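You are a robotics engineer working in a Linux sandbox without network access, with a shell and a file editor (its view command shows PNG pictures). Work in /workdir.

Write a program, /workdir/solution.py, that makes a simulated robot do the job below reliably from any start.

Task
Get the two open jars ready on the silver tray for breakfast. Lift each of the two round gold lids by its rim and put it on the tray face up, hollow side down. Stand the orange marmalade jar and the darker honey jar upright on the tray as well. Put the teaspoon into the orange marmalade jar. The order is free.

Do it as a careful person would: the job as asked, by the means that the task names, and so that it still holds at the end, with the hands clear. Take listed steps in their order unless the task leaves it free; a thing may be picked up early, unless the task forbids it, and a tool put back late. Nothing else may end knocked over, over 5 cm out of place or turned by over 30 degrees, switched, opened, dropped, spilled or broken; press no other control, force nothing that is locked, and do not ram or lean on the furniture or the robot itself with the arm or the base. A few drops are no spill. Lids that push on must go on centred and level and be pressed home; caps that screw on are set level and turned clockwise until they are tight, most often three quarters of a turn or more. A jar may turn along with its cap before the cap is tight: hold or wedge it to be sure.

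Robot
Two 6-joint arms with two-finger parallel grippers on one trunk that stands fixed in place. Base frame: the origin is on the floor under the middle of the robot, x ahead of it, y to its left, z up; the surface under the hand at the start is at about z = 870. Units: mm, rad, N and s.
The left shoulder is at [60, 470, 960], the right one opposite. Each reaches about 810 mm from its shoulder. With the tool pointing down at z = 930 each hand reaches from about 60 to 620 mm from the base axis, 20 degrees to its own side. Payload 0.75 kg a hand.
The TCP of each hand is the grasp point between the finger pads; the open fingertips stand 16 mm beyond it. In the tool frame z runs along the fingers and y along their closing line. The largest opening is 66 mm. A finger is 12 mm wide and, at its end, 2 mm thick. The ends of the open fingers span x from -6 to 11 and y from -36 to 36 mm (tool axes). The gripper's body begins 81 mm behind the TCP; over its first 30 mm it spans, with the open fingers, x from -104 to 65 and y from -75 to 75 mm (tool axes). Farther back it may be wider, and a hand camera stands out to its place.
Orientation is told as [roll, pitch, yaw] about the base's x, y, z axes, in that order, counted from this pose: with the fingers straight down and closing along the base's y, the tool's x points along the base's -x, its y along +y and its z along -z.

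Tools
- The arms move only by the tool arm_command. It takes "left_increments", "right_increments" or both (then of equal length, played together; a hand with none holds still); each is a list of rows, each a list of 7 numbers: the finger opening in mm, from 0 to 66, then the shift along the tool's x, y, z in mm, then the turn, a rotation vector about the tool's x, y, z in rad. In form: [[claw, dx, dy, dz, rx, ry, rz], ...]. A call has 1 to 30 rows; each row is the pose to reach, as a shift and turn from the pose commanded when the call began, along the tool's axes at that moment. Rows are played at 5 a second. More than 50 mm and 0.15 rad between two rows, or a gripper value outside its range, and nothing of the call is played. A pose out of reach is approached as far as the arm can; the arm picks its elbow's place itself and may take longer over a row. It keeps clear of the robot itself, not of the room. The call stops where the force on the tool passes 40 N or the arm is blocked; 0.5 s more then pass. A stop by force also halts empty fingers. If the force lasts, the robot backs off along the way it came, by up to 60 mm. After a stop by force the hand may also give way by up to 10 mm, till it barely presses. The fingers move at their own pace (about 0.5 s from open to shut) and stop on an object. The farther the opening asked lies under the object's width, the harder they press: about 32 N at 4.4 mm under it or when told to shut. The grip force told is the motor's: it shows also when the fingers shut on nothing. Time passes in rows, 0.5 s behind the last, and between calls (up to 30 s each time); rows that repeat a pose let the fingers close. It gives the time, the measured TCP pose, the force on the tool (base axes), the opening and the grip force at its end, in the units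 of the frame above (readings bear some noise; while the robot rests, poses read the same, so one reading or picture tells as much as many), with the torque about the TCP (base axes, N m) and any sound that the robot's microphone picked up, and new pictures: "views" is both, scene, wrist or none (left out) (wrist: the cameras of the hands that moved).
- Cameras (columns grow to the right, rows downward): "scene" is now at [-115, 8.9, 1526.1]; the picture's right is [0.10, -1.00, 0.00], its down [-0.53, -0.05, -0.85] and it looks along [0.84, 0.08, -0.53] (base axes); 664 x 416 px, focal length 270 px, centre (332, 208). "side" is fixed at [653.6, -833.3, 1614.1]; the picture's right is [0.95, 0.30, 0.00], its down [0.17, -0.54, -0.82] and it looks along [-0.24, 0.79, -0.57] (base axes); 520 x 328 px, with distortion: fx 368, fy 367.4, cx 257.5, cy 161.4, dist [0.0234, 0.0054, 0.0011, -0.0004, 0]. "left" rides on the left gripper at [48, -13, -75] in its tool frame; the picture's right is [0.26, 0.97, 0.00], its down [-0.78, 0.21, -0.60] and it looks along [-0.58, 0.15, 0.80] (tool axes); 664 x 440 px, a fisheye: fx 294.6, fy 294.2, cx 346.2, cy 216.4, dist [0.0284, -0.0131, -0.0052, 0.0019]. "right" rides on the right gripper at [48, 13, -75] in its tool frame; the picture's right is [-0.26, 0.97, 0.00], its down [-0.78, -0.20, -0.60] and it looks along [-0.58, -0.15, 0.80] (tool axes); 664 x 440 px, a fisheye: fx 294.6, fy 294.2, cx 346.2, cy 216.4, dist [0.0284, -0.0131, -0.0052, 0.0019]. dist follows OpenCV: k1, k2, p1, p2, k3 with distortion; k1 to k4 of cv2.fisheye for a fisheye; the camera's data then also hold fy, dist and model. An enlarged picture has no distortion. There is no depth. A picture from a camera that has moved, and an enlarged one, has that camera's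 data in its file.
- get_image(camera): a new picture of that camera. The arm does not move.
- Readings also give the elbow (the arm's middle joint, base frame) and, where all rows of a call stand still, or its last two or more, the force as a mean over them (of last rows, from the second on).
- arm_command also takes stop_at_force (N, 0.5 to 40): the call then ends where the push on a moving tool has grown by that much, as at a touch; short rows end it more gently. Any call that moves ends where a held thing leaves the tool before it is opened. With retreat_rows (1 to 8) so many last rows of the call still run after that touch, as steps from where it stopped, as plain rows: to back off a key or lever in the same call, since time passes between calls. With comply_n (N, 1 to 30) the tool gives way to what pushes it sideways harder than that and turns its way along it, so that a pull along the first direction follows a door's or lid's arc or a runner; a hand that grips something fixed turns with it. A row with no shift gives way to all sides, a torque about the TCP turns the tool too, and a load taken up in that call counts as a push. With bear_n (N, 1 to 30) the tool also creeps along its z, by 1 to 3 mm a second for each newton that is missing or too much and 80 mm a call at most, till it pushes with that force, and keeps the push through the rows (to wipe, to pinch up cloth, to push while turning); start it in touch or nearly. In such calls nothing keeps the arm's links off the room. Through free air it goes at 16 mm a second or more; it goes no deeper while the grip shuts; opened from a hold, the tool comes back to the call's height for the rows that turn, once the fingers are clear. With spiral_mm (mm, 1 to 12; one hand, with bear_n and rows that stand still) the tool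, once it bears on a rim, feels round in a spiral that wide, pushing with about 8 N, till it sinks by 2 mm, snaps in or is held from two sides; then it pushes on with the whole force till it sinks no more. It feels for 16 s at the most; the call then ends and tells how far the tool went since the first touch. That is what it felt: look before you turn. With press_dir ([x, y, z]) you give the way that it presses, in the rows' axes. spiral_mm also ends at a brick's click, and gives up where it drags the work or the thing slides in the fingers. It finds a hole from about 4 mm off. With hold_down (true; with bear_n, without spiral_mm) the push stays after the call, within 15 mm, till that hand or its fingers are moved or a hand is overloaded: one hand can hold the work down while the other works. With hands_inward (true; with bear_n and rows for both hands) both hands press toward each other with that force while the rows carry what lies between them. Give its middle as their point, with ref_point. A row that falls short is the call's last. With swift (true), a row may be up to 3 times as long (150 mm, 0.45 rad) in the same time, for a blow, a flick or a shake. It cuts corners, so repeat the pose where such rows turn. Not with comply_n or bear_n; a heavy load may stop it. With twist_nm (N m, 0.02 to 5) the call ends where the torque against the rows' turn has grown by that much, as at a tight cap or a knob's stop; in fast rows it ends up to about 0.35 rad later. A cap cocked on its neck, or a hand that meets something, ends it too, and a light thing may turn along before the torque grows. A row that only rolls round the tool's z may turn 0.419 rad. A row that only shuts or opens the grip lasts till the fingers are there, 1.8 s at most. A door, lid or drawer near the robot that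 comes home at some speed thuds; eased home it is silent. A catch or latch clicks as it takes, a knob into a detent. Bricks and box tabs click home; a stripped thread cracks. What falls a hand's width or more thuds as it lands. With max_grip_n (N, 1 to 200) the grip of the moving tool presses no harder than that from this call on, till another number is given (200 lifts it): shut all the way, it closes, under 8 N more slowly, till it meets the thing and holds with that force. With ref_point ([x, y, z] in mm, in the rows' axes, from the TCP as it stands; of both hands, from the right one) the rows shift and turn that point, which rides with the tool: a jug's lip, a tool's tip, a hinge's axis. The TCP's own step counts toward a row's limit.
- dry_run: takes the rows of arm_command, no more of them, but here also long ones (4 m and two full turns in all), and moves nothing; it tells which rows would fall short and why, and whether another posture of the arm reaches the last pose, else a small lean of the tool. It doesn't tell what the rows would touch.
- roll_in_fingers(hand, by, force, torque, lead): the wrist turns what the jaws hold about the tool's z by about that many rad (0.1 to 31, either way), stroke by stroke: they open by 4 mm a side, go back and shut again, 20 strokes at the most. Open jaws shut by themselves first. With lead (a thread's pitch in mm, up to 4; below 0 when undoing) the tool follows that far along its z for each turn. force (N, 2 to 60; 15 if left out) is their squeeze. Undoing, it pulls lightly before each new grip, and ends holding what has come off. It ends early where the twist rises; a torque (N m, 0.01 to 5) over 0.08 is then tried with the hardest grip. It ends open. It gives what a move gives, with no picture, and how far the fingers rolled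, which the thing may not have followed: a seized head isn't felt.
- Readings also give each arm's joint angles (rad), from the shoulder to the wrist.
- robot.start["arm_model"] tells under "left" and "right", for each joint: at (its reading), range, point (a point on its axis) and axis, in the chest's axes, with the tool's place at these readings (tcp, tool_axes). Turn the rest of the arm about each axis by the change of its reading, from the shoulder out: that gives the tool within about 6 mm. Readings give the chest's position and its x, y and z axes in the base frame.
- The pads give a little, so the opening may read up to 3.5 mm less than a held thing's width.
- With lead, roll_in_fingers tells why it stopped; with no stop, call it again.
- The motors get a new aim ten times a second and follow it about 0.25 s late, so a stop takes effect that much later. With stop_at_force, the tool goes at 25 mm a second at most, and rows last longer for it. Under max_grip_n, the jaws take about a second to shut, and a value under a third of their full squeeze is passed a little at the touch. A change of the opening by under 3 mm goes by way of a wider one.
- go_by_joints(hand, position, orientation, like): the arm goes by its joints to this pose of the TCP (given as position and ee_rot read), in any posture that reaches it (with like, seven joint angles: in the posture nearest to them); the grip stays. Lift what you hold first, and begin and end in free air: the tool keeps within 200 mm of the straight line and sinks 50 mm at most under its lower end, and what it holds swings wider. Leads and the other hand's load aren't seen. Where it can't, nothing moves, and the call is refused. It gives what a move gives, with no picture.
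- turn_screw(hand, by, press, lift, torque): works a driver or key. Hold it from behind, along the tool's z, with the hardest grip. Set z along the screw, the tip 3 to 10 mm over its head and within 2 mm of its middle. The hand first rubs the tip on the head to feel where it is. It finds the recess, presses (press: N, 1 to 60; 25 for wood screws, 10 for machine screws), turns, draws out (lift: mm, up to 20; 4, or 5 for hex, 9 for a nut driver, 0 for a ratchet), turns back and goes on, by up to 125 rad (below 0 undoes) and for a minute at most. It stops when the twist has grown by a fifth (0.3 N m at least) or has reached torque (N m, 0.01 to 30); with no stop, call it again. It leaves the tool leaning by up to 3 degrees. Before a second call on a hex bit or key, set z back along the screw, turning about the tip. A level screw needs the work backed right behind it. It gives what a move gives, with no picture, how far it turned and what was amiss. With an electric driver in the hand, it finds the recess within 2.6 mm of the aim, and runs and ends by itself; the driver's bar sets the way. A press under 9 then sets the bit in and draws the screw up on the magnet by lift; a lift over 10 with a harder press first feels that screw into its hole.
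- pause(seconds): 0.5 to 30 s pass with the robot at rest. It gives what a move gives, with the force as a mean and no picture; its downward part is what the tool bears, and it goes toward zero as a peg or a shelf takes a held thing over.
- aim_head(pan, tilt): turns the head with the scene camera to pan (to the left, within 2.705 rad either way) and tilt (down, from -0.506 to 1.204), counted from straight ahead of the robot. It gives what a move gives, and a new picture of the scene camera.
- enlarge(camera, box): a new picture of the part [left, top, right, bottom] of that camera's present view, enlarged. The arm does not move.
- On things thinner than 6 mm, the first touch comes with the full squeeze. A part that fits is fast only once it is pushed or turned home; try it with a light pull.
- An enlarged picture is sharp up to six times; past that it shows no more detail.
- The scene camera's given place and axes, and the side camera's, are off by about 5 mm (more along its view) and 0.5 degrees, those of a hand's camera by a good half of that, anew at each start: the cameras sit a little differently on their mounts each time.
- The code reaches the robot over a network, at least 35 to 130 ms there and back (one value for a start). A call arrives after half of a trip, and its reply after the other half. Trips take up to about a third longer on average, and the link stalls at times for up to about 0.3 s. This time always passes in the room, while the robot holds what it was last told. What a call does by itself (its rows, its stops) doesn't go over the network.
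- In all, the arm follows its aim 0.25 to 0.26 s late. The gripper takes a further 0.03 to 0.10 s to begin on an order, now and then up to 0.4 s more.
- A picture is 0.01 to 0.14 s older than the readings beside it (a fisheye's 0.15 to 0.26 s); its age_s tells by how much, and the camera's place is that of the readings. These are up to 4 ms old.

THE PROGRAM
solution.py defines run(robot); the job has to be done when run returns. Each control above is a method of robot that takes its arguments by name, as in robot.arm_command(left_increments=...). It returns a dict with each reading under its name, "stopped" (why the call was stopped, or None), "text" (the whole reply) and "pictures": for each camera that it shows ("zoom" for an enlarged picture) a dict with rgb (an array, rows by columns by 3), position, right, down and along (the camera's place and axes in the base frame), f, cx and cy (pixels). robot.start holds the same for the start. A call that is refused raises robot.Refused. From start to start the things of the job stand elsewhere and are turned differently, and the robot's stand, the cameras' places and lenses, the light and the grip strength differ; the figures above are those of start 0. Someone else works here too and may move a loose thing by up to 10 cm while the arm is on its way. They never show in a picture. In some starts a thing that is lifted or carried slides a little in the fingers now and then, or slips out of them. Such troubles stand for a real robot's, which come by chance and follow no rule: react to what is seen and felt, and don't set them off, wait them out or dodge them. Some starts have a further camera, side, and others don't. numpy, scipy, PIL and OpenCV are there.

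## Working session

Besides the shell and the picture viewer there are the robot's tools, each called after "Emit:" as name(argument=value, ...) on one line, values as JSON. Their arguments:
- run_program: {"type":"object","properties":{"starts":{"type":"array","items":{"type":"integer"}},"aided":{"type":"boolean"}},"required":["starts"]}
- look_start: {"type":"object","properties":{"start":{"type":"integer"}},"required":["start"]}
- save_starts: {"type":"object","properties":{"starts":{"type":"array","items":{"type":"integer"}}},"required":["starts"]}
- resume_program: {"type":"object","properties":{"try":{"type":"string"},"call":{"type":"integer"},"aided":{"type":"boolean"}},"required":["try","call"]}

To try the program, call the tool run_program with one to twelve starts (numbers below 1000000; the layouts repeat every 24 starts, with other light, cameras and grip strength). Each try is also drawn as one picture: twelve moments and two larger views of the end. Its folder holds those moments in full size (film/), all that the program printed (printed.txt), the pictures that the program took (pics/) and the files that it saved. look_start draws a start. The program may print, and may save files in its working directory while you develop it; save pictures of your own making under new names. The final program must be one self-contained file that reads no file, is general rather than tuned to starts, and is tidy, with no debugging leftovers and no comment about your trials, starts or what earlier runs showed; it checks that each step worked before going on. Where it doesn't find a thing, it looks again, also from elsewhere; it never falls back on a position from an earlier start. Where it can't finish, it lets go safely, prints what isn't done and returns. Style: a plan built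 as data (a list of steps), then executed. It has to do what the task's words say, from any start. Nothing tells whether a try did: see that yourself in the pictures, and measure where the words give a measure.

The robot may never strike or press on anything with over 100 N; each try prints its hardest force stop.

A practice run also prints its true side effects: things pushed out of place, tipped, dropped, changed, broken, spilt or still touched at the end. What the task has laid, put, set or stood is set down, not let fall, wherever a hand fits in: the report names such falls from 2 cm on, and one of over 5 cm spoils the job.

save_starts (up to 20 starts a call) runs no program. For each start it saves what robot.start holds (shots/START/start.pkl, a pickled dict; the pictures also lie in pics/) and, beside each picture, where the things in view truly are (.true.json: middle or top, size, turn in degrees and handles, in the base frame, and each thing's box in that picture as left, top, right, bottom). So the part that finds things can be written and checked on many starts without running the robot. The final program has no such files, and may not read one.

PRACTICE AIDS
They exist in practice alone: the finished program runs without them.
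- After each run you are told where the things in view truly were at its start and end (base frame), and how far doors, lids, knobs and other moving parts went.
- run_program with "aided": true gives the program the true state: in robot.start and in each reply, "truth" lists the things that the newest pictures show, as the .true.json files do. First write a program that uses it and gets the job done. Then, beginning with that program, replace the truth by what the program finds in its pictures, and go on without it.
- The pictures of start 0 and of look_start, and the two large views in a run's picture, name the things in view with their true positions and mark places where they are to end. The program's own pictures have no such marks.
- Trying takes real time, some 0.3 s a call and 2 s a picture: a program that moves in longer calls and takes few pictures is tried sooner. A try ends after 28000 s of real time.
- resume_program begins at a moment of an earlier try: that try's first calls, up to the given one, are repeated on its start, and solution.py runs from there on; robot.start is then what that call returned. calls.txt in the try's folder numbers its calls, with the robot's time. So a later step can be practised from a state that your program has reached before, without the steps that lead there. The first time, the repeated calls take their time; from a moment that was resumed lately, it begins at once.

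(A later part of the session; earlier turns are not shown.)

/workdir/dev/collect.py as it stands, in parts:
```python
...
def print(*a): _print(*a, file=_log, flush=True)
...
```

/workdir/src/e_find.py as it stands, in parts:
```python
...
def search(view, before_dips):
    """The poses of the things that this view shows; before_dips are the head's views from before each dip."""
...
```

```bash
cd /workdir && cat dev/dips.py | head -40
```

```text
import sys,glob,re,numpy as np
np.set_printoptions(precision=0,suppress=True,sign=' ')
for r in sorted(sum((glob.glob('/workdir/runs/%s_start*'%a) for a in sys.argv[1:]),[]),key=lambda r:(r.split('/')[-1][:3],int(r.split('start')[1]))):
    L=open(r+'/log.txt').read().split('\n'); out=[]
    def tr(l):
        m=re.search(r'true \[(\S+), (\S+)\] foot \[(\S+), (\S+)\] tilt (\S+) yaw (\S+)',l); return np.array([float(x) for x in m.groups()]) if m else None
    indip=False
    for l in L:
        if 'STEP' in l: indip='teaspoon' in l; hand=l.split()[4]
        if not indip: continue
        if 'sight marm' in l and tr(l) is not None:
            jar=tr(l); tilt=re.search(r'tilt (\[.*?\])',l)[1]; b=np.arctan2(jar[1]-(470 if hand=='left' else -470),jar[0]-60); R=np.array([[np.cos(b),-np.sin(b)],[np.sin(b),np.cos(b)]])
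        if ('pair' in l or 'look dip' in l) and tr(l) is not None:
            t=tr(l); d=np.array([np.cos(np.radians(t[5])),np.sin(np.radians(t[5]))])*np.cos(np.radians(t[4]))
            k=len(out) if 'pair' not in l else 0
            if 'pair' in l: out=[]; pair=(re.findall(r'pair (\S+) tilt (\S+)',l) or [('-','-')])[0]
            out.append((t[:2]+d*[70,70,43,20][k]-jar[:2])@R); lean=np.degrees(np.arcsin(d@R))
        if 'dip err' in l: q=re.search(r'q (\[.*\])',l)[1]; q=eval(q); qs=(qs if len(out)>1 else [])+[q[4]]
    if out: print(r.split('/')[-1].ljust(12),hand[0],'tw%+d'%np.sign(q[5]),'r%d'%np.hypot(jar[0]-60,jar[1]-(470 if hand=='left' else -470)),'pair',*pair,'lean',lean,'jt',tilt.ljust(11),'offs',*out,'bend',qs)
```

```bash
cd /workdir && python dev/dips.py 038 039 045 047 048 050 | sed -e 's/pair.*lean/lean/' -e 's/_start/:/' | cut -c1-150
```

```text
038:48  l tw+1 r656 lean [-6. -8.] jt [ 3.6 -3.4] offs [ 12.   8.] [  4.  14.] [-2. 11.] [-6. 13.] bend [-0.01, -0.1, -0.29]
038:49  l tw-1 r676 lean [-8.  6.] jt [-0.5 -1.9] offs [15. -1.] [ 2.  0.] [ 0.  3.] [ 1.  6.] bend [0.08, -0.03, -0.22]
038:50  r tw-1 r648 lean [-0. -1.] jt [5.3 0.7]   offs [ 10. -14.] [ -1. -15.] [ -2. -12.] [-7. -8.] bend [-0.05, -0.16, -0.35]
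038:51  r tw-1 r588 lean [-5.  8.] jt [3.2 3.5]   offs [17. -7.] [  8. -13.] [  3. -13.] [ -1. -16.] bend [-0.09, -0.21, -0.43]
038:52  l tw+1 r668 lean [-16.  -7.] jt [0.3 3.1]   offs [ 8.  2.] [ 9.  1.] [ 5. -3.] [ 5. -7.] bend [0.1, -0.01, -0.21]
038:53  r tw+1 r677 lean [-9. -4.] jt [-4.5  1.8] offs [13. -3.] [ 5. -7.] [ 4. -9.] [  8. -17.] bend [0.1, -0.01, -0.19]
038:54  l tw+1 r674 lean [-7. -7.] jt [ 0.9 -1.1] offs [ 14.   7.] [  2.  11.] [-0.  8.] [-0.  7.] bend [0.06, -0.06, -0.25]
038:55  l tw-1 r684 lean [-15.   9.] jt [-0.3  2.2] offs [ 5.  1.] [ 6.  3.] [ 3.  2.] [ 4.  3.] bend [0.13, 0.02, -0.18]
038:56  l tw+1 r609 lean [-11.  -7.] jt [3.5 0.8]   offs [ 8.  1.] [ 1.  3.] [-1.  1.] [-3. -5.] bend [-0.05, -0.16, -0.37]
038:57  l tw+1 r676 lean [-7. -7.] jt [-0.2 -0.6] offs [ 14.   6.] [  5.  10.] [ 1.  7.] [ 0.  6.] bend [0.07, -0.04, -0.24]
038:58  l tw-1 r631 lean [-7.  9.] jt [ 1.2 -0.9] offs [ 6. -7.] [ 6. -5.] [ 3. -5.] [-2. -5.] bend [-0.02, -0.14, -0.34]
038:59  l tw-1 r695 lean [-12.   7.] jt [-0.8 -3.6] offs [11. -3.] [ 4.  6.] [ 3.  5.] [  4.  10.] bend [0.17, 0.04, -0.15]
039:60  r tw-1 r660 lean [-14.   8.] jt [-1.8 -1.1] offs [ 4. -1.] [ 4. -4.] [ 2.  0.] [ 5.  4.] bend [0.05, -0.06, -0.25]
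039:61  l tw+1 r636 lean [-11.  -7.] jt [1.8 0.3]   offs [ 8.  3.] [ 6.  8.] [ 2.  2.] [-1.  1.] bend [-0.01, -0.12, -0.32]
039:62  l tw+1 r647 lean [-5. -7.] jt [ 1.8 -2.3] offs [ 19.   6.] [ 7.  9.] [ 4.  7.] [ 1.  8.] bend [-0.0, -0.11, -0.31]
039:63  l tw-1 r563 lean [-10.   7.] jt [-0.4 -1. ] offs [13. -2.] [ 6.  1.] [ 4.  3.] [ 5.  6.] bend [-0.12, -0.23, -0.45]
039:64  l tw+1 r673 lean [-4. -8.] jt [-2.   2.4] offs [ 10.  19.] [  1.  22.] [-2. 19.] [-0. 16.] bend [0.07, -0.05, -0.23]
039:65  r tw+1 r699 lean [-9. -8.] jt [-2.2  0.4] offs [ 8.  4.] [ 8.  4.] [ 4.  4.] [ 5.  4.] bend [0.16, 0.06, -0.14]
039:66  l tw-1 r605 lean [-13.   5.] jt [-0.7 -0.8] offs [ 6.  4.] [ 5.  4.] [ 2.  9.] [  4.  15.] bend [-0.08, -0.19, -0.4]
039:67  l tw+1 r677 lean [-13.  -8.] jt [0.9 0.5]   offs [ 5.  1.] [ 11.   3.] [ 8.  1.] [ 5. -1.] bend [0.12, -0.02, -0.21]
039:68  l tw-1 r663 lean [-11.   7.] jt [-1.3 -1.6] offs [10. -1.] [ 4. -1.] [ 2.  2.] [ 3.  4.] bend [0.06, -0.04, -0.23]
039:69  l tw+1 r668 lean [-17.  -7.] jt [-1.   1.4] offs [ 11.   4.] [ 2.  2.] [ 2.  2.] [ 2. -2.] bend [0.09, -0.03, -0.22]
039:70  l tw+1 r671 lean [-11. -10.] jt [ 0.1 -4.9] offs [ 9.  4.] [  7.  10.] [  5.  10.] [  6.  15.] bend [0.1, -0.02, -0.22]
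039:71  l tw+1 r710 lean [-11. -10.] jt [-2.9 -4. ] offs [ 9.  5.] [  7.  10.] [ 7.  8.] [  8.  11.] bend [0.24, 0.11, -0.08]
045:72  l tw+1 r657 lean [-5. -8.] jt [ 4.5 -3.4] offs [ 13.   9.] [ 1.  9.] [-4. 10.] [-7. 13.] bend [0.03, -0.09, -0.29]
045:73  l tw-1 r672 lean [-3.  5.] jt [-1.7 -4.6] offs [ 7. -6.] [16. -1.] [ 11.   1.] [ 10.   9.] bend [0.1, -0.01, -0.2]
045:74  r tw-1 r632 lean [-0. -1.] jt [5.6 1. ]   offs [ 12. -12.] [ -1. -16.] [ -3. -11.] [-8. -8.] bend [-0.04, -0.14, -0.35]
045:75  r tw-1 r584 lean [-4.  6.] jt [2.2 2.8]   offs [ 18. -14.] [  8. -15.] [  4. -12.] [  0. -17.] bend [-0.08, -0.2, -0.41]
045:78  l tw+1 r672 lean [-10.  -8.] jt [-1.4 -1. ] offs [ 7.  5.] [ 6.  3.] [ 3.  4.] [ 4.  4.] bend [0.09, -0.03, -0.21]
045:79  l tw-1 r680 lean [-12.   8.] jt [-2.   1.6] offs [ 5. -0.] [ 8. -0.] [ 5.  0.] [ 6.  3.] bend [0.16, 0.04, -0.16]
045:80  l tw+1 r559 lean [-11.  -7.] jt [1.3 1.4]   offs [ 8.  2.] [ 3.  5.] [-0. -0.] [-1. -6.] bend [-0.1, -0.21, -0.44]
045:81  l tw+1 r664 lean [-9. -8.] jt [ 1.7 -2.2] offs [ 9.  1.] [ 5.  4.] [ 2.  4.] [ 3.  3.] bend [0.1, -0.02, -0.22]
045:82  l tw-1 r620 lean [-11.  10.] jt [0.6 1.2]   offs [15. -8.] [-36.   1.] [-32.   2.] [-35.  -1.] bend [-0.08, -0.18, -0.38]
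045:83  l tw-1 r719 lean [-12.   6.] jt [-2.4 -3.4] offs [ 6. -2.] [ 7.  3.] [ 4.  4.] [ 6.  7.] bend [0.32, 0.17, -0.03]
047:73  l tw-1 r674 lean [-2.  4.] jt [-1.3 -2.8] offs [24. -5.] [ 8.  2.] [ 5.  3.] [ 6.  9.] bend [0.07, -0.03, -0.22]
047:76  l tw+1 r685 lean [-11.   6.] jt [-2.2  2.8] offs [ 39.   9.] [33. -0.] [30. -3.] [34. -9.] bend [0.17, 0.05, -0.14]
047:77  r tw+1 r642 lean [-12.  -4.] jt [-0.9 -0.1] offs [14. -6.] [ 8. -7.] [  6. -11.] [  6. -16.] bend [0.06, -0.06, -0.26]
047:82  l tw-1 r631 lean [-4.  8.] jt [-1.2  2.2] offs [12. -6.] [ 6. -6.] [ 1. -3.] [-0. -4.] bend [-0.05, -0.16, -0.32]
048:76  l tw+1 r682 lean [-13.  -7.] jt [-0.9  2.9] offs [ 13.   2.] [ 8.  1.] [ 9. -4.] [ 9. -9.] bend [0.11, -0.01, -0.17]
048:84  r tw-1 r412 lean [-14.   8.] jt [-0.9 -1.6] offs [ 3. -3.] [ 5.  1.] [ 5.  3.] [ 5.  9.] bend [-0.13, -0.26, -0.56]
048:85  l tw+1 r651 lean [-11.  -8.] jt [1.  0.3]   offs [ 6.  4.] [ 2.  7.] [-0.  4.] [-1.  2.] bend [0.07, -0.05, -0.26]
048:86  l tw+1 r643 lean [-9. -8.] jt [ 1.7 -2.5] offs [ 12.   5.] [ 8.  4.] [ 4.  3.] [ 2.  5.] bend [0.04, -0.09, -0.29]
048:87  l tw-1 r566 lean [-13.   7.] jt [-1.1 -1.7] offs [ 3. -0.] [ 6.  2.] [ 5.  4.] [ 4.  7.] bend [-0.06, -0.18, -0.39]
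048:88  l tw+1 r670 lean [-0. -3.] jt [-0.4  1.5] offs [ 23.  23.] [  2.  29.] [  0.  22.] [  1.  19.] bend [0.06, -0.05, -0.24]
048:90  l tw-1 r592 lean [-14.   5.] jt [-0.7  1.2] offs [ 4.  9.] [ 4.  9.] [  2.  10.] [  1.  14.] bend [-0.05, -0.17, -0.37]
048:91  l tw+1 r632 lean [-14.  -8.] jt [-1.4  1.5] offs [ 2.  4.] [ 3.  2.] [ 2.  1.] [ 3. -2.] bend [0.05, -0.07, -0.26]
048:92  l tw-1 r630 lean [-7.  7.] jt [-0.9 -0.8] offs [12. -2.] [ 4. -2.] [ 2. -1.] [ 2.  4.] bend [0.02, -0.09, -0.3]
048:93  l tw-1 r683 lean [-11.   9.] jt [-0.  -0.5] offs [ 5. -3.] [ 4. -2.] [ 1. -3.] [ 1. -2.] bend [0.06, -0.06, -0.2]
050:94  l tw-1 r660 lean [-15.   6.] jt [-1.4 -0.7] offs [ 6.  3.] [ 5.  7.] [ 3.  8.] [  4.  13.] bend [0.11, -0.01, -0.2]
050:95  l tw+1 r710 lean [-12. -10.] jt [-0.4 -5.2] offs [ 10.   5.] [ 11.   9.] [ 8.  6.] [ 8.  9.] bend [0.28, 0.14, -0.06]
050:96  l tw+1 r623 lean [-5. -8.] jt [ 4.1 -3.6] offs [ 16.   7.] [ 9.  8.] [ 4.  7.] [-2. 11.] bend [-0.03, -0.16, -0.36]
050:97  l tw-1 r674 lean [-9.  7.] jt [-0.5 -3.1] offs [14. -2.] [ 9. -0.] [ 6.  0.] [ 6.  5.] bend [0.09, -0.02, -0.21]
050:99  r tw-1 r586 lean [-5.  8.] jt [2.5 3.4]   offs [ 16. -10.] [  4. -13.] [  1. -14.] [ -2. -15.] bend [-0.07, -0.18, -0.4]
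050:100 l tw+1 r680 lean [-16.  -6.] jt [-2.7  2.8] offs [ 4.  3.] [ 7. -1.] [ 5. -6.] [ 8. -8.] bend [0.17, 0.04, -0.15]
050:101 r tw+1 r593 lean [-18.  -4.] jt [-1.2  0. ] offs [ 6. -7.] [ 7. -6.] [  5. -11.] [  6. -16.] bend [-0.02, -0.14, -0.34]
050:102 l tw+1 r675 lean [-10.  -8.] jt [ 0.8 -1.1] offs [ 10.   4.] [ 9.  6.] [ 6.  3.] [ 3.  2.] bend [0.11, -0.0, -0.2]
050:103 l tw-1 r710 lean [-12.   8.] jt [-0.5  0.6] offs [ 7. -1.] [ 9. -2.] [ 6. -0.] [ 5.  2.] bend [0.28, 0.13, -0.07]
050:104 l tw+1 r565 lean [-8. -6.] jt [0.2 1.6]   offs [ 12.   5.] [ 5.  0.] [ 2. -5.] [ -0. -10.] bend [-0.11, -0.22, -0.43]
050:105 l tw+1 r661 lean [-5. -6.] jt [-0.6 -0.7] offs [ 13.   7.] [ 10.  10.] [ 6.  8.] [ 4.  6.] bend [0.07, -0.05, -0.24]
```

```bash
cd /workdir && cat > dev/dips2.py <<'E'
import sys,glob,re,numpy as np
np.set_printoptions(precision=1,suppress=True,sign=' ',linewidth=200)
X=[]
for r in sorted(sum((glob.glob('/workdir/runs/%s_start*'%a) for a in sys.argv[1:]),[])):
    L=open(r+'/log.txt').read().split('\n'); out=[]; indip=False
    def tr(l):
        m=re.search(r'true \[(\S+), (\S+)\] foot \[(\S+), (\S+)\] tilt (\S+) yaw (\S+)',l); return np.array([float(x) for x in m.groups()]) if m else None
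    for l in L:
        if 'STEP' in l: indip='teaspoon' in l; hand=l.split()[4]
        if not indip: continue
        if 'sight marm' in l and tr(l) is not None:
            jar=tr(l); tilt=[float(x) for x in re.search(r'tilt \[(.*?)\]',l)[1].split()]; b=np.arctan2(jar[1]-(470 if hand=='left' else -470),jar[0]-60); R=np.array([[np.cos(b),-np.sin(b)],[np.sin(b),np.cos(b)]])
        if 'pair' in l: out=[]
        if ('pair' in l or 'look dip' in l) and tr(l) is not None: out.append(((tr(l)[:2]-jar[:2])@R)[1])
        if 'dip err' in l: q=eval(re.search(r'q (\[.*\])',l)[1])
    if len(out)==4:
        s=np.sign(q[5]); X.append([s,hand=='left',tilt[1],*(np.array(out)-s*np.sin(0.17)*np.array([70,70,43,20]))])
X=np.array(X); print(len(X))
for k in range(3,7):
    A=np.c_[np.ones(len(X)),X[:,:3]]; c=np.linalg.lstsq(A,X[:,k],rcond=None)[0]
    print('station',k-3,'rms %.1f max %.1f'%(np.sqrt((X[:,k]**2).mean()),np.abs(X[:,k]).max()),'const twist left roll',c,'resid %.1f'%(X[:,k]-A@c).std())
E
python dev/dips2.py 038 039 045 047 048 050
```

```text
59
station 0 rms 5.6 max 17.3 const twist left roll [-4.5  0.2  6.7 -0.3] resid 4.7
station 1 rms 7.7 max 21.6 const twist left roll [-5.6 -0.2  9.1 -1.1] resid 5.6
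station 2 rms 7.7 max 17.4 const twist left roll [-5.8 -1.   8.4 -1.3] resid 5.6
station 3 rms 9.7 max 19.4 const twist left roll [-6.8 -2.   9.5 -2.2] resid 6.4
```

```bash
cd /workdir && wc -l src/*.py && cat dev/build.sh dev/final.sh && cat src/a_head.py src/b_arm.py src/c_view.py
```

```text
  116 src/a_head.py
  233 src/b_arm.py
  137 src/c_view.py
  157 src/d_shapes.py
  191 src/e_find.py
  317 src/f_plan.py
  107 src/g_hand.py
  229 src/h_do.py
 1487 total
cd /workdir && cat src/[a-z]_*.py dev/log.py > solution.py && python -c "import ast;ast.parse(open('solution.py').read())"
cd /workdir; cat src/[a-z]_*.py | grep -v -E '^\s*(LOG\(|DEBUG\.)' > dev/final.py; python -c "import ast;ast.parse(open('/workdir/dev/final.py').read())"; grep -n -E 'LOG|DEBUG' dev/final.py; wc dev/final.py
"""Breakfast tray: two lids and two open jars go onto the tray, the teaspoon into the marmalade.

The head camera surveys the counter, a plan (a list of steps) is made from what it shows, and
the steps are carried out one by one. Each grasp is steered by the hand's own camera. After
each step the counter is surveyed again, and the plan is made anew if anything is amiss.
Units are mm and rad, in the base frame unless the tool frame is named.
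"""
import contextlib
import copy
import itertools
import re
from dataclasses import dataclass, replace

import cv2
import numpy as np
from scipy.spatial.transform import Rotation

TABLE = 870.0
AHEAD, LEFT, UP = np.eye(3)
HANDS = ("left", "right")
OPEN, NARROW = 66.0, 24.0


class Trouble(Exception):
    """A step did not work out; the counter has to be looked at again."""


class Stopped(Trouble):
    """The robot broke off a move."""


# ---------------------------------------------------------------- geometry

def unit(v):
    return v / np.maximum(np.linalg.norm(v, axis=-1, keepdims=True), 1e-9)


def wrap(angle):
    return (angle + np.pi) % (2 * np.pi) - np.pi


def turn(vector):
    return Rotation.from_rotvec(vector).as_matrix()


def turn_of(matrix):
    return Rotation.from_matrix(matrix).as_rotvec()


def about_y(angle):
    c, s = np.cos(angle), np.sin(angle)
    return np.array([[c, 0, s], [0, 1, 0], [-s, 0, c]])


def about_z(angle):
    c, s = np.cos(angle), np.sin(angle)
    return np.array([[c, -s, 0], [s, c, 0], [0, 0, 1]])


def heading(vector):
    return np.arctan2(vector[..., 1], vector[..., 0])


def level(angle):
    """The horizontal unit vector with that heading."""
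    return np.stack([np.cos(angle), np.sin(angle), np.zeros_like(angle, float)], axis=-1)


def apart(a, b):
    """Horizontal distance."""
    return np.hypot(a[..., 0] - b[..., 0], a[..., 1] - b[..., 1])


@dataclass(frozen=True, eq=False)
class Pose:
    at: np.ndarray
    axes: np.ndarray

    def place(self, points):
        """From this frame to the base frame."""
        return self.at + np.asarray(points, float) @ self.axes.T

    def local(self, points):
        """From the base frame to this frame."""
        return (np.asarray(points, float) - self.at) @ self.axes

    def times(self, inner):
        return Pose(self.place(inner.at), self.axes @ inner.axes)

    def holding(self, outer):
        """The other pose as seen from this frame."""
        return Pose(self.local(outer.at), self.axes.T @ outer.axes)

    def inverse(self):
        return Pose(-self.at @ self.axes, self.axes.T)

    def shifted(self, by):
        return Pose(self.at + by, self.axes)

    def turned(self, vector, pivot):
        matrix = turn(vector)
        return Pose(pivot + matrix @ (self.at - pivot), matrix @ self.axes)

    def toward(self, other, part):
        rotation = turn(part * turn_of(other.axes @ self.axes.T))
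        return Pose(self.at + part * (other.at - self.at), rotation @ self.axes)

    def gap(self, other):
        """Distance and angle to the other pose."""
        return np.linalg.norm(other.at - self.at), np.linalg.norm(turn_of(other.axes @ self.axes.T))


def upright(at, yaw=0.0):
    return Pose(np.array(at, float), about_z(yaw))


# ---------------------------------------------------------------- arm kinematics

FINGERS_DOWN = np.diag([-1.0, 1.0, -1.0])
SHOULDER = {"left": np.array([60.0, 470.0, 960.0]), "right": np.array([60.0, -470.0, 960.0])}
UPPER_ARM, UPPER_BEND = np.hypot(300.0, 60.0), np.arctan2(60.0, 300.0)
FOREARM, HAND_LENGTH = 300.0, 200.0
WRIST = -HAND_LENGTH * UP
# The wrist is told by its sideways bend, its bend in the arm's plane and its twist.
JOINT_LOW = np.array([-3.054, -1.815, UPPER_BEND + 0.05, -1.5, -1.832, -3.054])
JOINT_HIGH = np.array([3.054, 1.221, 3.106, 1.5, 2.199, 3.054])


def tool_axes(yaw, pitch, twist=0.0):
    """Fingers leaning by pitch from straight down toward the heading yaw; untwisted, they close level."""
    return about_z(yaw) @ about_y(-pitch) @ FINGERS_DOWN @ about_z(twist)


def bearing(hand, point):
    return heading(point - SHOULDER[hand])


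def within_reach(hand, pose):
    """The pose, drawn toward the shoulder if the arm would be stretched."""
    wrist = pose.place(WRIST) - SHOULDER[hand]
    excess = np.hypot(*wrist[:2]) - np.sqrt(585.0 ** 2 - wrist[2] ** 2)
    return pose.shifted(-max(excess, 0) * level(heading(wrist)))


def skeleton(hand, joints):
    """Elbow, wrist and tool pose at these joint angles."""
    swing = about_z(joints[0])
    elbow = SHOULDER[hand] + UPPER_ARM * (swing @ about_y(joints[1] + UPPER_BEND))[:, 2]
    forearm = swing @ about_y(joints[1] + joints[2])
    wrist = elbow + FOREARM * forearm[:, 2]
    axes = forearm @ turn([joints[3], joints[4], 0]) @ about_z(joints[5])
    return elbow, wrist, Pose(wrist + HAND_LENGTH * axes[:, 2], axes)


def joints_for(hand, pose):
    """Joint angles for a tool pose, elbow up; stretched out if it is too far."""
    wrist = pose.place(WRIST) - SHOULDER[hand]
    bend = np.arccos(np.clip((wrist @ wrist - UPPER_ARM ** 2 - FOREARM ** 2) / (2 * UPPER_ARM * FOREARM), -1, 1))
    lean = np.arctan2(np.hypot(wrist[0], wrist[1]), wrist[2])
    shoulder = lean - np.arctan2(FOREARM * np.sin(bend), UPPER_ARM + FOREARM * np.cos(bend)) - UPPER_BEND
    swing, elbow = heading(wrist), bend + UPPER_BEND
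    rest = (about_z(swing) @ about_y(shoulder + elbow)).T @ pose.axes
    wrist_bend = unit(np.cross(UP, rest[:, 2])) * np.arctan2(np.hypot(*rest[:2, 2]), rest[2, 2])
    return np.array([swing, shoulder, elbow, *wrist_bend[:2], heading((turn(-wrist_bend) @ rest)[:, 0])])


def levers(joints):
    """How far the upper arm, the forearm and the hand each reach out, in m."""
    return np.array([UPPER_ARM, FOREARM, HAND_LENGTH]) / 1000 * np.sin(np.cumsum(joints[[1, 2, 4]]) + [UPPER_BEND, 0, 0])


def lag(joints, way, load):
    """How far weight and friction keep the soft joints from their command; load counts in jars."""
    upper, fore, tool = levers(joints)
    own = np.array([0, upper + 0.6 * fore + 0.2 * tool, fore + 0.33 * tool, 0, tool, 0])
    borne = np.array([0, upper + fore + tool, fore + tool, 0, tool, 0]) * load
    sag = own * [0, 68, 21, 0, 18, 0] + borne * [0, 23, 16, 0, 60, 0]
    friction = [2.8, 7.5, 3, 0, 4, 1.5] + own * [0, 31, 10, 0, 0, 0] + borne * [0, 8, 3, 0, 0, 0]
    return (sag - way * friction) / 1000


def playable(joints):
    """The joints within their ranges; a nearly straight wrist is kept in the arm's plane, or it would have to flip."""
    joints = np.clip(joints, JOINT_LOW, JOINT_HIGH)
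    if abs(joints[3]) < 0.06:
        bend = max(abs(joints[4]), 0.015)
        joints[3:5] = np.clip(joints[3], -0.1 * bend, 0.1 * bend), np.copysign(bend, joints[4])
    return joints


def overtaxed(hand, pose):
    """Whether the shoulder is too weak to draw in a jar that is held there."""
    return levers(joints_for(hand, pose)) @ [1.15, 0.75, 0.35] > 0.492


def raised(hand, pose, height):
    """The pose that the elbow alone reaches at that height over this one."""
    joints = joints_for(hand, pose)
    slant = joints[1] + joints[2]
    outward = FOREARM * (np.sqrt(1 - (np.cos(slant) + height / FOREARM) ** 2) - np.sin(slant))
    return pose.shifted(height * UP + outward * level(joints[0]))


def resting(hand, outward):
    """A pose high over the counter's front edge, with the arm swung outward by that angle."""
    return skeleton(hand, np.array([outward if hand == "left" else -outward, -0.28, 1.53, 0, 1.89, 0]))[2]


def eased(length):
    """Parts of a way of that many strides, starting and ending gently."""
    count = int(np.ceil(1.5 * max(length, 0.1)))
    parts = np.arange(1, count + 1) / count
    return parts * parts * (3 - 2 * parts)


def between(hand, start, goal, part):
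    """That part of the way from one point to others, going round the shoulder."""
    shoulder = SHOULDER[hand]
    angle, radius, height = (first + part * (last - first) for first, last in (
        (bearing(hand, start), bearing(hand, goal)), (apart(start, shoulder), apart(goal, shoulder)),
        (start[2] - shoulder[2], goal[..., 2] - shoulder[2])))
    return shoulder + radius[..., None] * level(angle) + height[..., None] * UP


def glided(hand, start, goal, stride):
    """Poses along the way round the shoulder; the tool turns along with the arm's plane."""
    distance, angle = start.gap(goal)
    first, last = (Pose(pose.at, about_z(-bearing(hand, pose.at)) @ pose.axes) for pose in (start, goal))
    ways = [(between(hand, start.at, goal.at, part), first.toward(last, part).axes)
            for part in eased(max(distance / stride, angle / 0.1))]
    return [Pose(at, about_z(bearing(hand, at)) @ axes) for at, axes in ways]


def swung(hand, start, goal, stride):
    """Poses along the way on which every joint turns evenly."""
    first, last = joints_for(hand, start), joints_for(hand, goal)
    distance, angle = start.gap(goal)
    length = max(distance / stride, max(np.abs(last - first).max(), angle) / 0.12)
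    return [skeleton(hand, first + part * (last - first))[2] for part in eased(length)]


class Arm:
    """Moves one hand by its readings and makes up for the lag of its joints."""

    LEAST_TURN = np.array([0.001, 0.002, 0.002, 0.0, 0.004, 0.003])

    def __init__(self, robot, hand):
        self.robot, self.hand = robot, hand
        self.note(robot.start)
        self.aim = self.pose
        self.opening, self.load = OPEN, 0.0

    def note(self, reply):
        hand = self.hand
        axes = Rotation.from_euler("xyz", reply[hand + "_ee_rot"]).as_matrix() @ FINGERS_DOWN
        self.pose = Pose(np.array(reply[hand + "_position"], float), axes)
        self.width = reply[hand + "_gripper_width"]
        self.joints = joints_for(hand, self.pose)

    def play(self, aims):
        """Sends the aims as rows, as many calls as it takes."""
        dense, last = [], self.aim
        for aim in aims:
            distance, angle = last.gap(aim)
            count = int(max(distance / 48, angle / 0.145)) + 1
            dense += [last.toward(aim, (k + 1) / count) for k in range(count)]
            last = aim
        for first in range(0, len(dense), 30):
            part = dense[first:first + 30]
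            steps = [self.aim.holding(aim) for aim in part]
            rows = [[float(v) for v in (self.opening, *s.at, *turn_of(s.axes))] for s in steps]
            self.end_move(self.robot.arm_command(**{self.hand + "_increments": rows}), part)

    def end_move(self, reply, aims):
        """Keeps track of the pose that the robot takes as commanded, also where it broke off."""
        self.note(reply)
        aims = [self.aim, *aims]
        self.aim = aims[-1]
        short = re.search(r"out of reach.*?row (\d+).*?short by ([\d.]+) mm", reply["text"])
        if reply["stopped"]:
            self.aim = skeleton(self.hand, self.joints - lag(self.joints, 0, 0))[2]
            raise Stopped(f"the {self.hand} arm was stopped: {reply['stopped']}")
        if short:
            before, missed = aims[int(short[1]) - 1:][:2]
            self.aim = missed.toward(before, min(float(short[2]) / (missed.gap(before)[0] + 1e-3), 1))
            raise Stopped(f"the {self.hand} arm fell short of its goal")

    def follow(self, poses):
        """Goes through the poses, each joint led by its lag."""
        reached, way, aims = self.joints, np.zeros(6), []
        for pose in poses:
            wanted = joints_for(self.hand, pose)
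            moves = (np.abs(wanted - reached) > self.LEAST_TURN) | (np.sign(wanted - reached) == way)
            way = np.where(moves, np.sign(wanted - reached), way)
            reached = np.where(moves, wanted, reached)
            aims.append(skeleton(self.hand, playable(reached - lag(reached, way, self.load)))[2])
        self.play(aims + aims[-1:])

    def go(self, goal, stride=25.0):
        self.follow(glided(self.hand, self.pose, goal, stride))

    def swing(self, goal, stride=40.0):
        self.follow(swung(self.hand, self.pose, goal, stride))

    def rise(self, goal, stride):
        """Goes up or down to the goal; with a load to its height by the elbow alone, for the shoulder is weak."""
        if not self.load:
            return self.go(goal, stride)
        start = Pose(self.pose.at, goal.axes)
        heights = eased(abs(goal.at[2] - start.at[2]) / stride) * (goal.at[2] - start.at[2])
        self.follow([raised(self.hand, start, height) for height in heights])

    def grip(self, opening):
        self.opening = opening
        self.play([self.aim] * 4)

    def touch_down(self, pose, leeway):
        """Sinks from that pose, by up to leeway, till the arm follows no further."""
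        heights = [np.inf, self.pose.at[2]]
        for depth in np.arange(4.0, leeway + 1, 4.0):
            try:
                self.rise(pose.shifted(-depth * UP), 4.0)
            except Stopped:
                break
            heights.append(self.pose.at[2])
            if heights[-3] - heights[-1] < 2.5:
                break
        else:
            raise Trouble(f"the {self.hand} hand felt nothing under it")
        LOG('  touch', np.array(heights[1:]) - pose.at[2])
        self.load = 0.0
        self.relax()

    def relax(self):
        """Aims at where the arm is, so that it neither presses nor springs when it lets go."""
        self.follow([self.pose])

    def park(self):
        """Goes out of the head's view, to a pose that is commanded outright."""
        aim = resting(self.hand, 0.5)
        if self.aim.gap(aim)[0] < 0.01:
            return
        if self.pose.gap(aim)[0] > 60:
            self.swing(aim)
        orientation = Rotation.from_matrix(aim.axes @ FINGERS_DOWN).as_euler("xyz")
        self.end_move(self.robot.go_by_joints(hand=self.hand, position=aim.at.tolist(), orientation=orientation.tolist(),
                                              like=[-0.5, -0.28, 0, 1.53, 0, 1.89, 0]), [aim])


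# ---------------------------------------------------------------- pictures

class View:
    """A picture together with the camera that took it."""

    def __init__(self, picture, pose=None):
        self.rgb = picture["rgb"].astype(np.float32)
        self.size = np.array(self.rgb.shape[1::-1])
        self.focal = np.array([picture["f"], picture.get("fy", picture["f"])])
        self.middle = np.array([picture["cx"], picture["cy"]])
        self.model, self.dist = picture.get("model"), picture.get("dist")
        axes = np.stack([picture["right"], picture["down"], picture["along"]], axis=1)
        self.pose = pose or Pose(np.array(picture["position"], float), Rotation.from_matrix(axes).as_matrix())
        self.usable = np.ones(self.rgb.shape[:2], np.float32)
        if self.model == "fisheye":
            self.usable = cv2.erode((self.rgb.max(axis=2) > 8).astype(np.float32), np.ones((5, 5)))

    def pixels(self, points):
        seen = self.pose.local(points)
        off = np.maximum(np.hypot(seen[..., 0], seen[..., 1]), 1e-9)
        angle = np.minimum(np.arctan2(off, seen[..., 2]), 1.45)
        if self.model == "fisheye":
            radius = angle * np.polyval([*self.dist[::-1], 1.0], angle ** 2)
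        else:
            radius = np.tan(angle)
            if self.model == "radial":
                radius = radius * np.polyval([*self.dist[1::-1], 1.0], np.minimum(radius, 1.5) ** 2)
        return self.middle + self.focal * seen[..., :2] * (radius / off)[..., None]

    def scale(self, point):
        """Pixels per mm at that point."""
        return self.focal[0] / np.linalg.norm(point - self.pose.at)

    def shows(self, point, margin=0):
        pixel = self.pixels(point)
        return bool(np.all(pixel >= margin) and np.all(pixel < self.size - margin))


def sample(image, pixels):
    """Values at pixels (rows x columns x 2); zero outside the picture."""
    return cv2.remap(image, pixels.astype(np.float32), None, cv2.INTER_LINEAR)


def blurred(image, sigma):
    return cv2.GaussianBlur(image, (0, 0), sigma)


def slopes(image):
    return cv2.Sobel(image, cv2.CV_32F, 1, 0, scale=0.125), cv2.Sobel(image, cv2.CV_32F, 0, 1, scale=0.125)


def disc(radius):
    return cv2.getStructuringElement(cv2.MORPH_ELLIPSE, (2 * int(radius) + 1,) * 2)


def closed(mask, radius):
    return cv2.morphologyEx(mask, cv2.MORPH_CLOSE, disc(radius))


def ramp(values, low, high):
    return np.clip((values - low) / (high - low), 0, 1).astype(np.float32)


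def in_picture(view, points, outward):
    """Pixels of outline points and the outline's normals there."""
    pixels = view.pixels(points)
    return pixels, unit(view.pixels(points + 0.2 * outward) - pixels)


def seek(view, mask, outline, pose, shifts, blur):
    """Of the shifted poses, the one whose outline lies best on the mask's edge, with its score."""
    points, outward = outline(pose, view.pose.at)
    normals = in_picture(view, points, outward)[1]
    slope_x, slope_y = (s * view.usable for s in slopes(blurred(mask, blur)))
    pixels = view.pixels(points + shifts[:, None])
    fall = -(sample(slope_x, pixels) * normals[:, 0] + sample(slope_y, pixels) * normals[:, 1])
    scores = fall.mean(axis=1) * blur * 2.5
    return pose.shifted(shifts[scores.argmax()]), scores.max()


def match(view, mask, pattern, poses, shifts):
    """Of the poses, each with all the shifts, the one whose pattern agrees best with the mask, with its score."""
    points, weights = pattern
    scores = np.array([sample(mask, view.pixels(pose.place(points) + shifts[:, None])) @ weights for pose in poses])
    which, shift = np.unravel_index(scores.argmax(), scores.shape)
    return poses[which].shifted(shifts[shift]), scores.max()


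@dataclass
class Fit:
    pose: Pose
    support: float      # the part of the visible outline that lies on an edge
    visible: float      # the part of the outline that the picture shows


def fit(view, mask, outline, start, expected, pivot, spread, reach=6.0, swell=0.0):
    """Moves a rigid outline from start onto the mask's edge.

    spread holds the standard deviations of its shift and its turn about pivot from the expected
    pose; reach and swell (by how much the mask is wider than the thing) are in pixels.
    """
    pose, spread = start, np.maximum(np.asarray(spread, float), 1e-5)
    for width in (reach / 2, reach / 3, reach / 5, 0.9, 0.7):
        width = max(width, 0.7)
        points, outward = outline(pose, view.pose.at)
        pixels, normals = in_picture(view, points, outward)
        motions = [np.broadcast_to(axis, points.shape) for axis in np.eye(3)]
        motions += [np.cross(axis, points - pivot) for axis in np.eye(3)]
        jacobian = np.stack([((view.pixels(points + 1e-3 * m) - pixels) * normals).sum(1) * 1e3 for m in motions], 1)
        offsets = np.arange(-np.ceil(3.5 * width), np.ceil(3.5 * width) + 0.1, 0.5)
        probes = pixels[:, None] + (offsets + swell)[:, None] * normals[:, None]
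        usable = sample(view.usable, probes).min(axis=1) > 0.99
        fall = np.maximum(-np.gradient(sample(mask, probes), axis=1), 0) * usable[:, None]
        rotation = turn_of(pose.axes @ expected.axes.T)
        so_far = np.r_[pose.at - expected.turned(rotation, pivot).at, rotation]
        step, weight = np.zeros(6), np.zeros(len(points))
        for _ in range(6):
            near = fall * np.exp(-0.5 * ((offsets - (jacobian @ step)[:, None]) / width) ** 2)
            total = near.sum(axis=1) + 1e-6
            wanted, weight = near @ offsets / total, total / (total + 0.3)
            weighted = jacobian.T * weight * (30 / len(points) / width ** 2)
            step = np.linalg.solve(weighted @ jacobian + np.diag(spread ** -2), weighted @ wanted - so_far / spread ** 2)
        pose = pose.turned(step[3:], pivot).shifted(step[:3])
    return Fit(pose, float((weight > 0.35).sum() / max(usable.sum(), 1)), float(usable.mean()))


def grid(*spans):
    """All shifts on a grid; each span is (direction, half length, step)."""
    lines = [np.outer(np.arange(-np.floor(half / step), np.floor(half / step) + 1) * step, way) for way, half, step in spans]
    return np.array([sum(parts) for parts in itertools.product(*lines)])


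def curve_outline(points, tangents, eye):
    """Outline of a curve that runs anticlockwise round a thing as seen from eye."""
    return points, unit(np.cross(tangents, eye - points))
```

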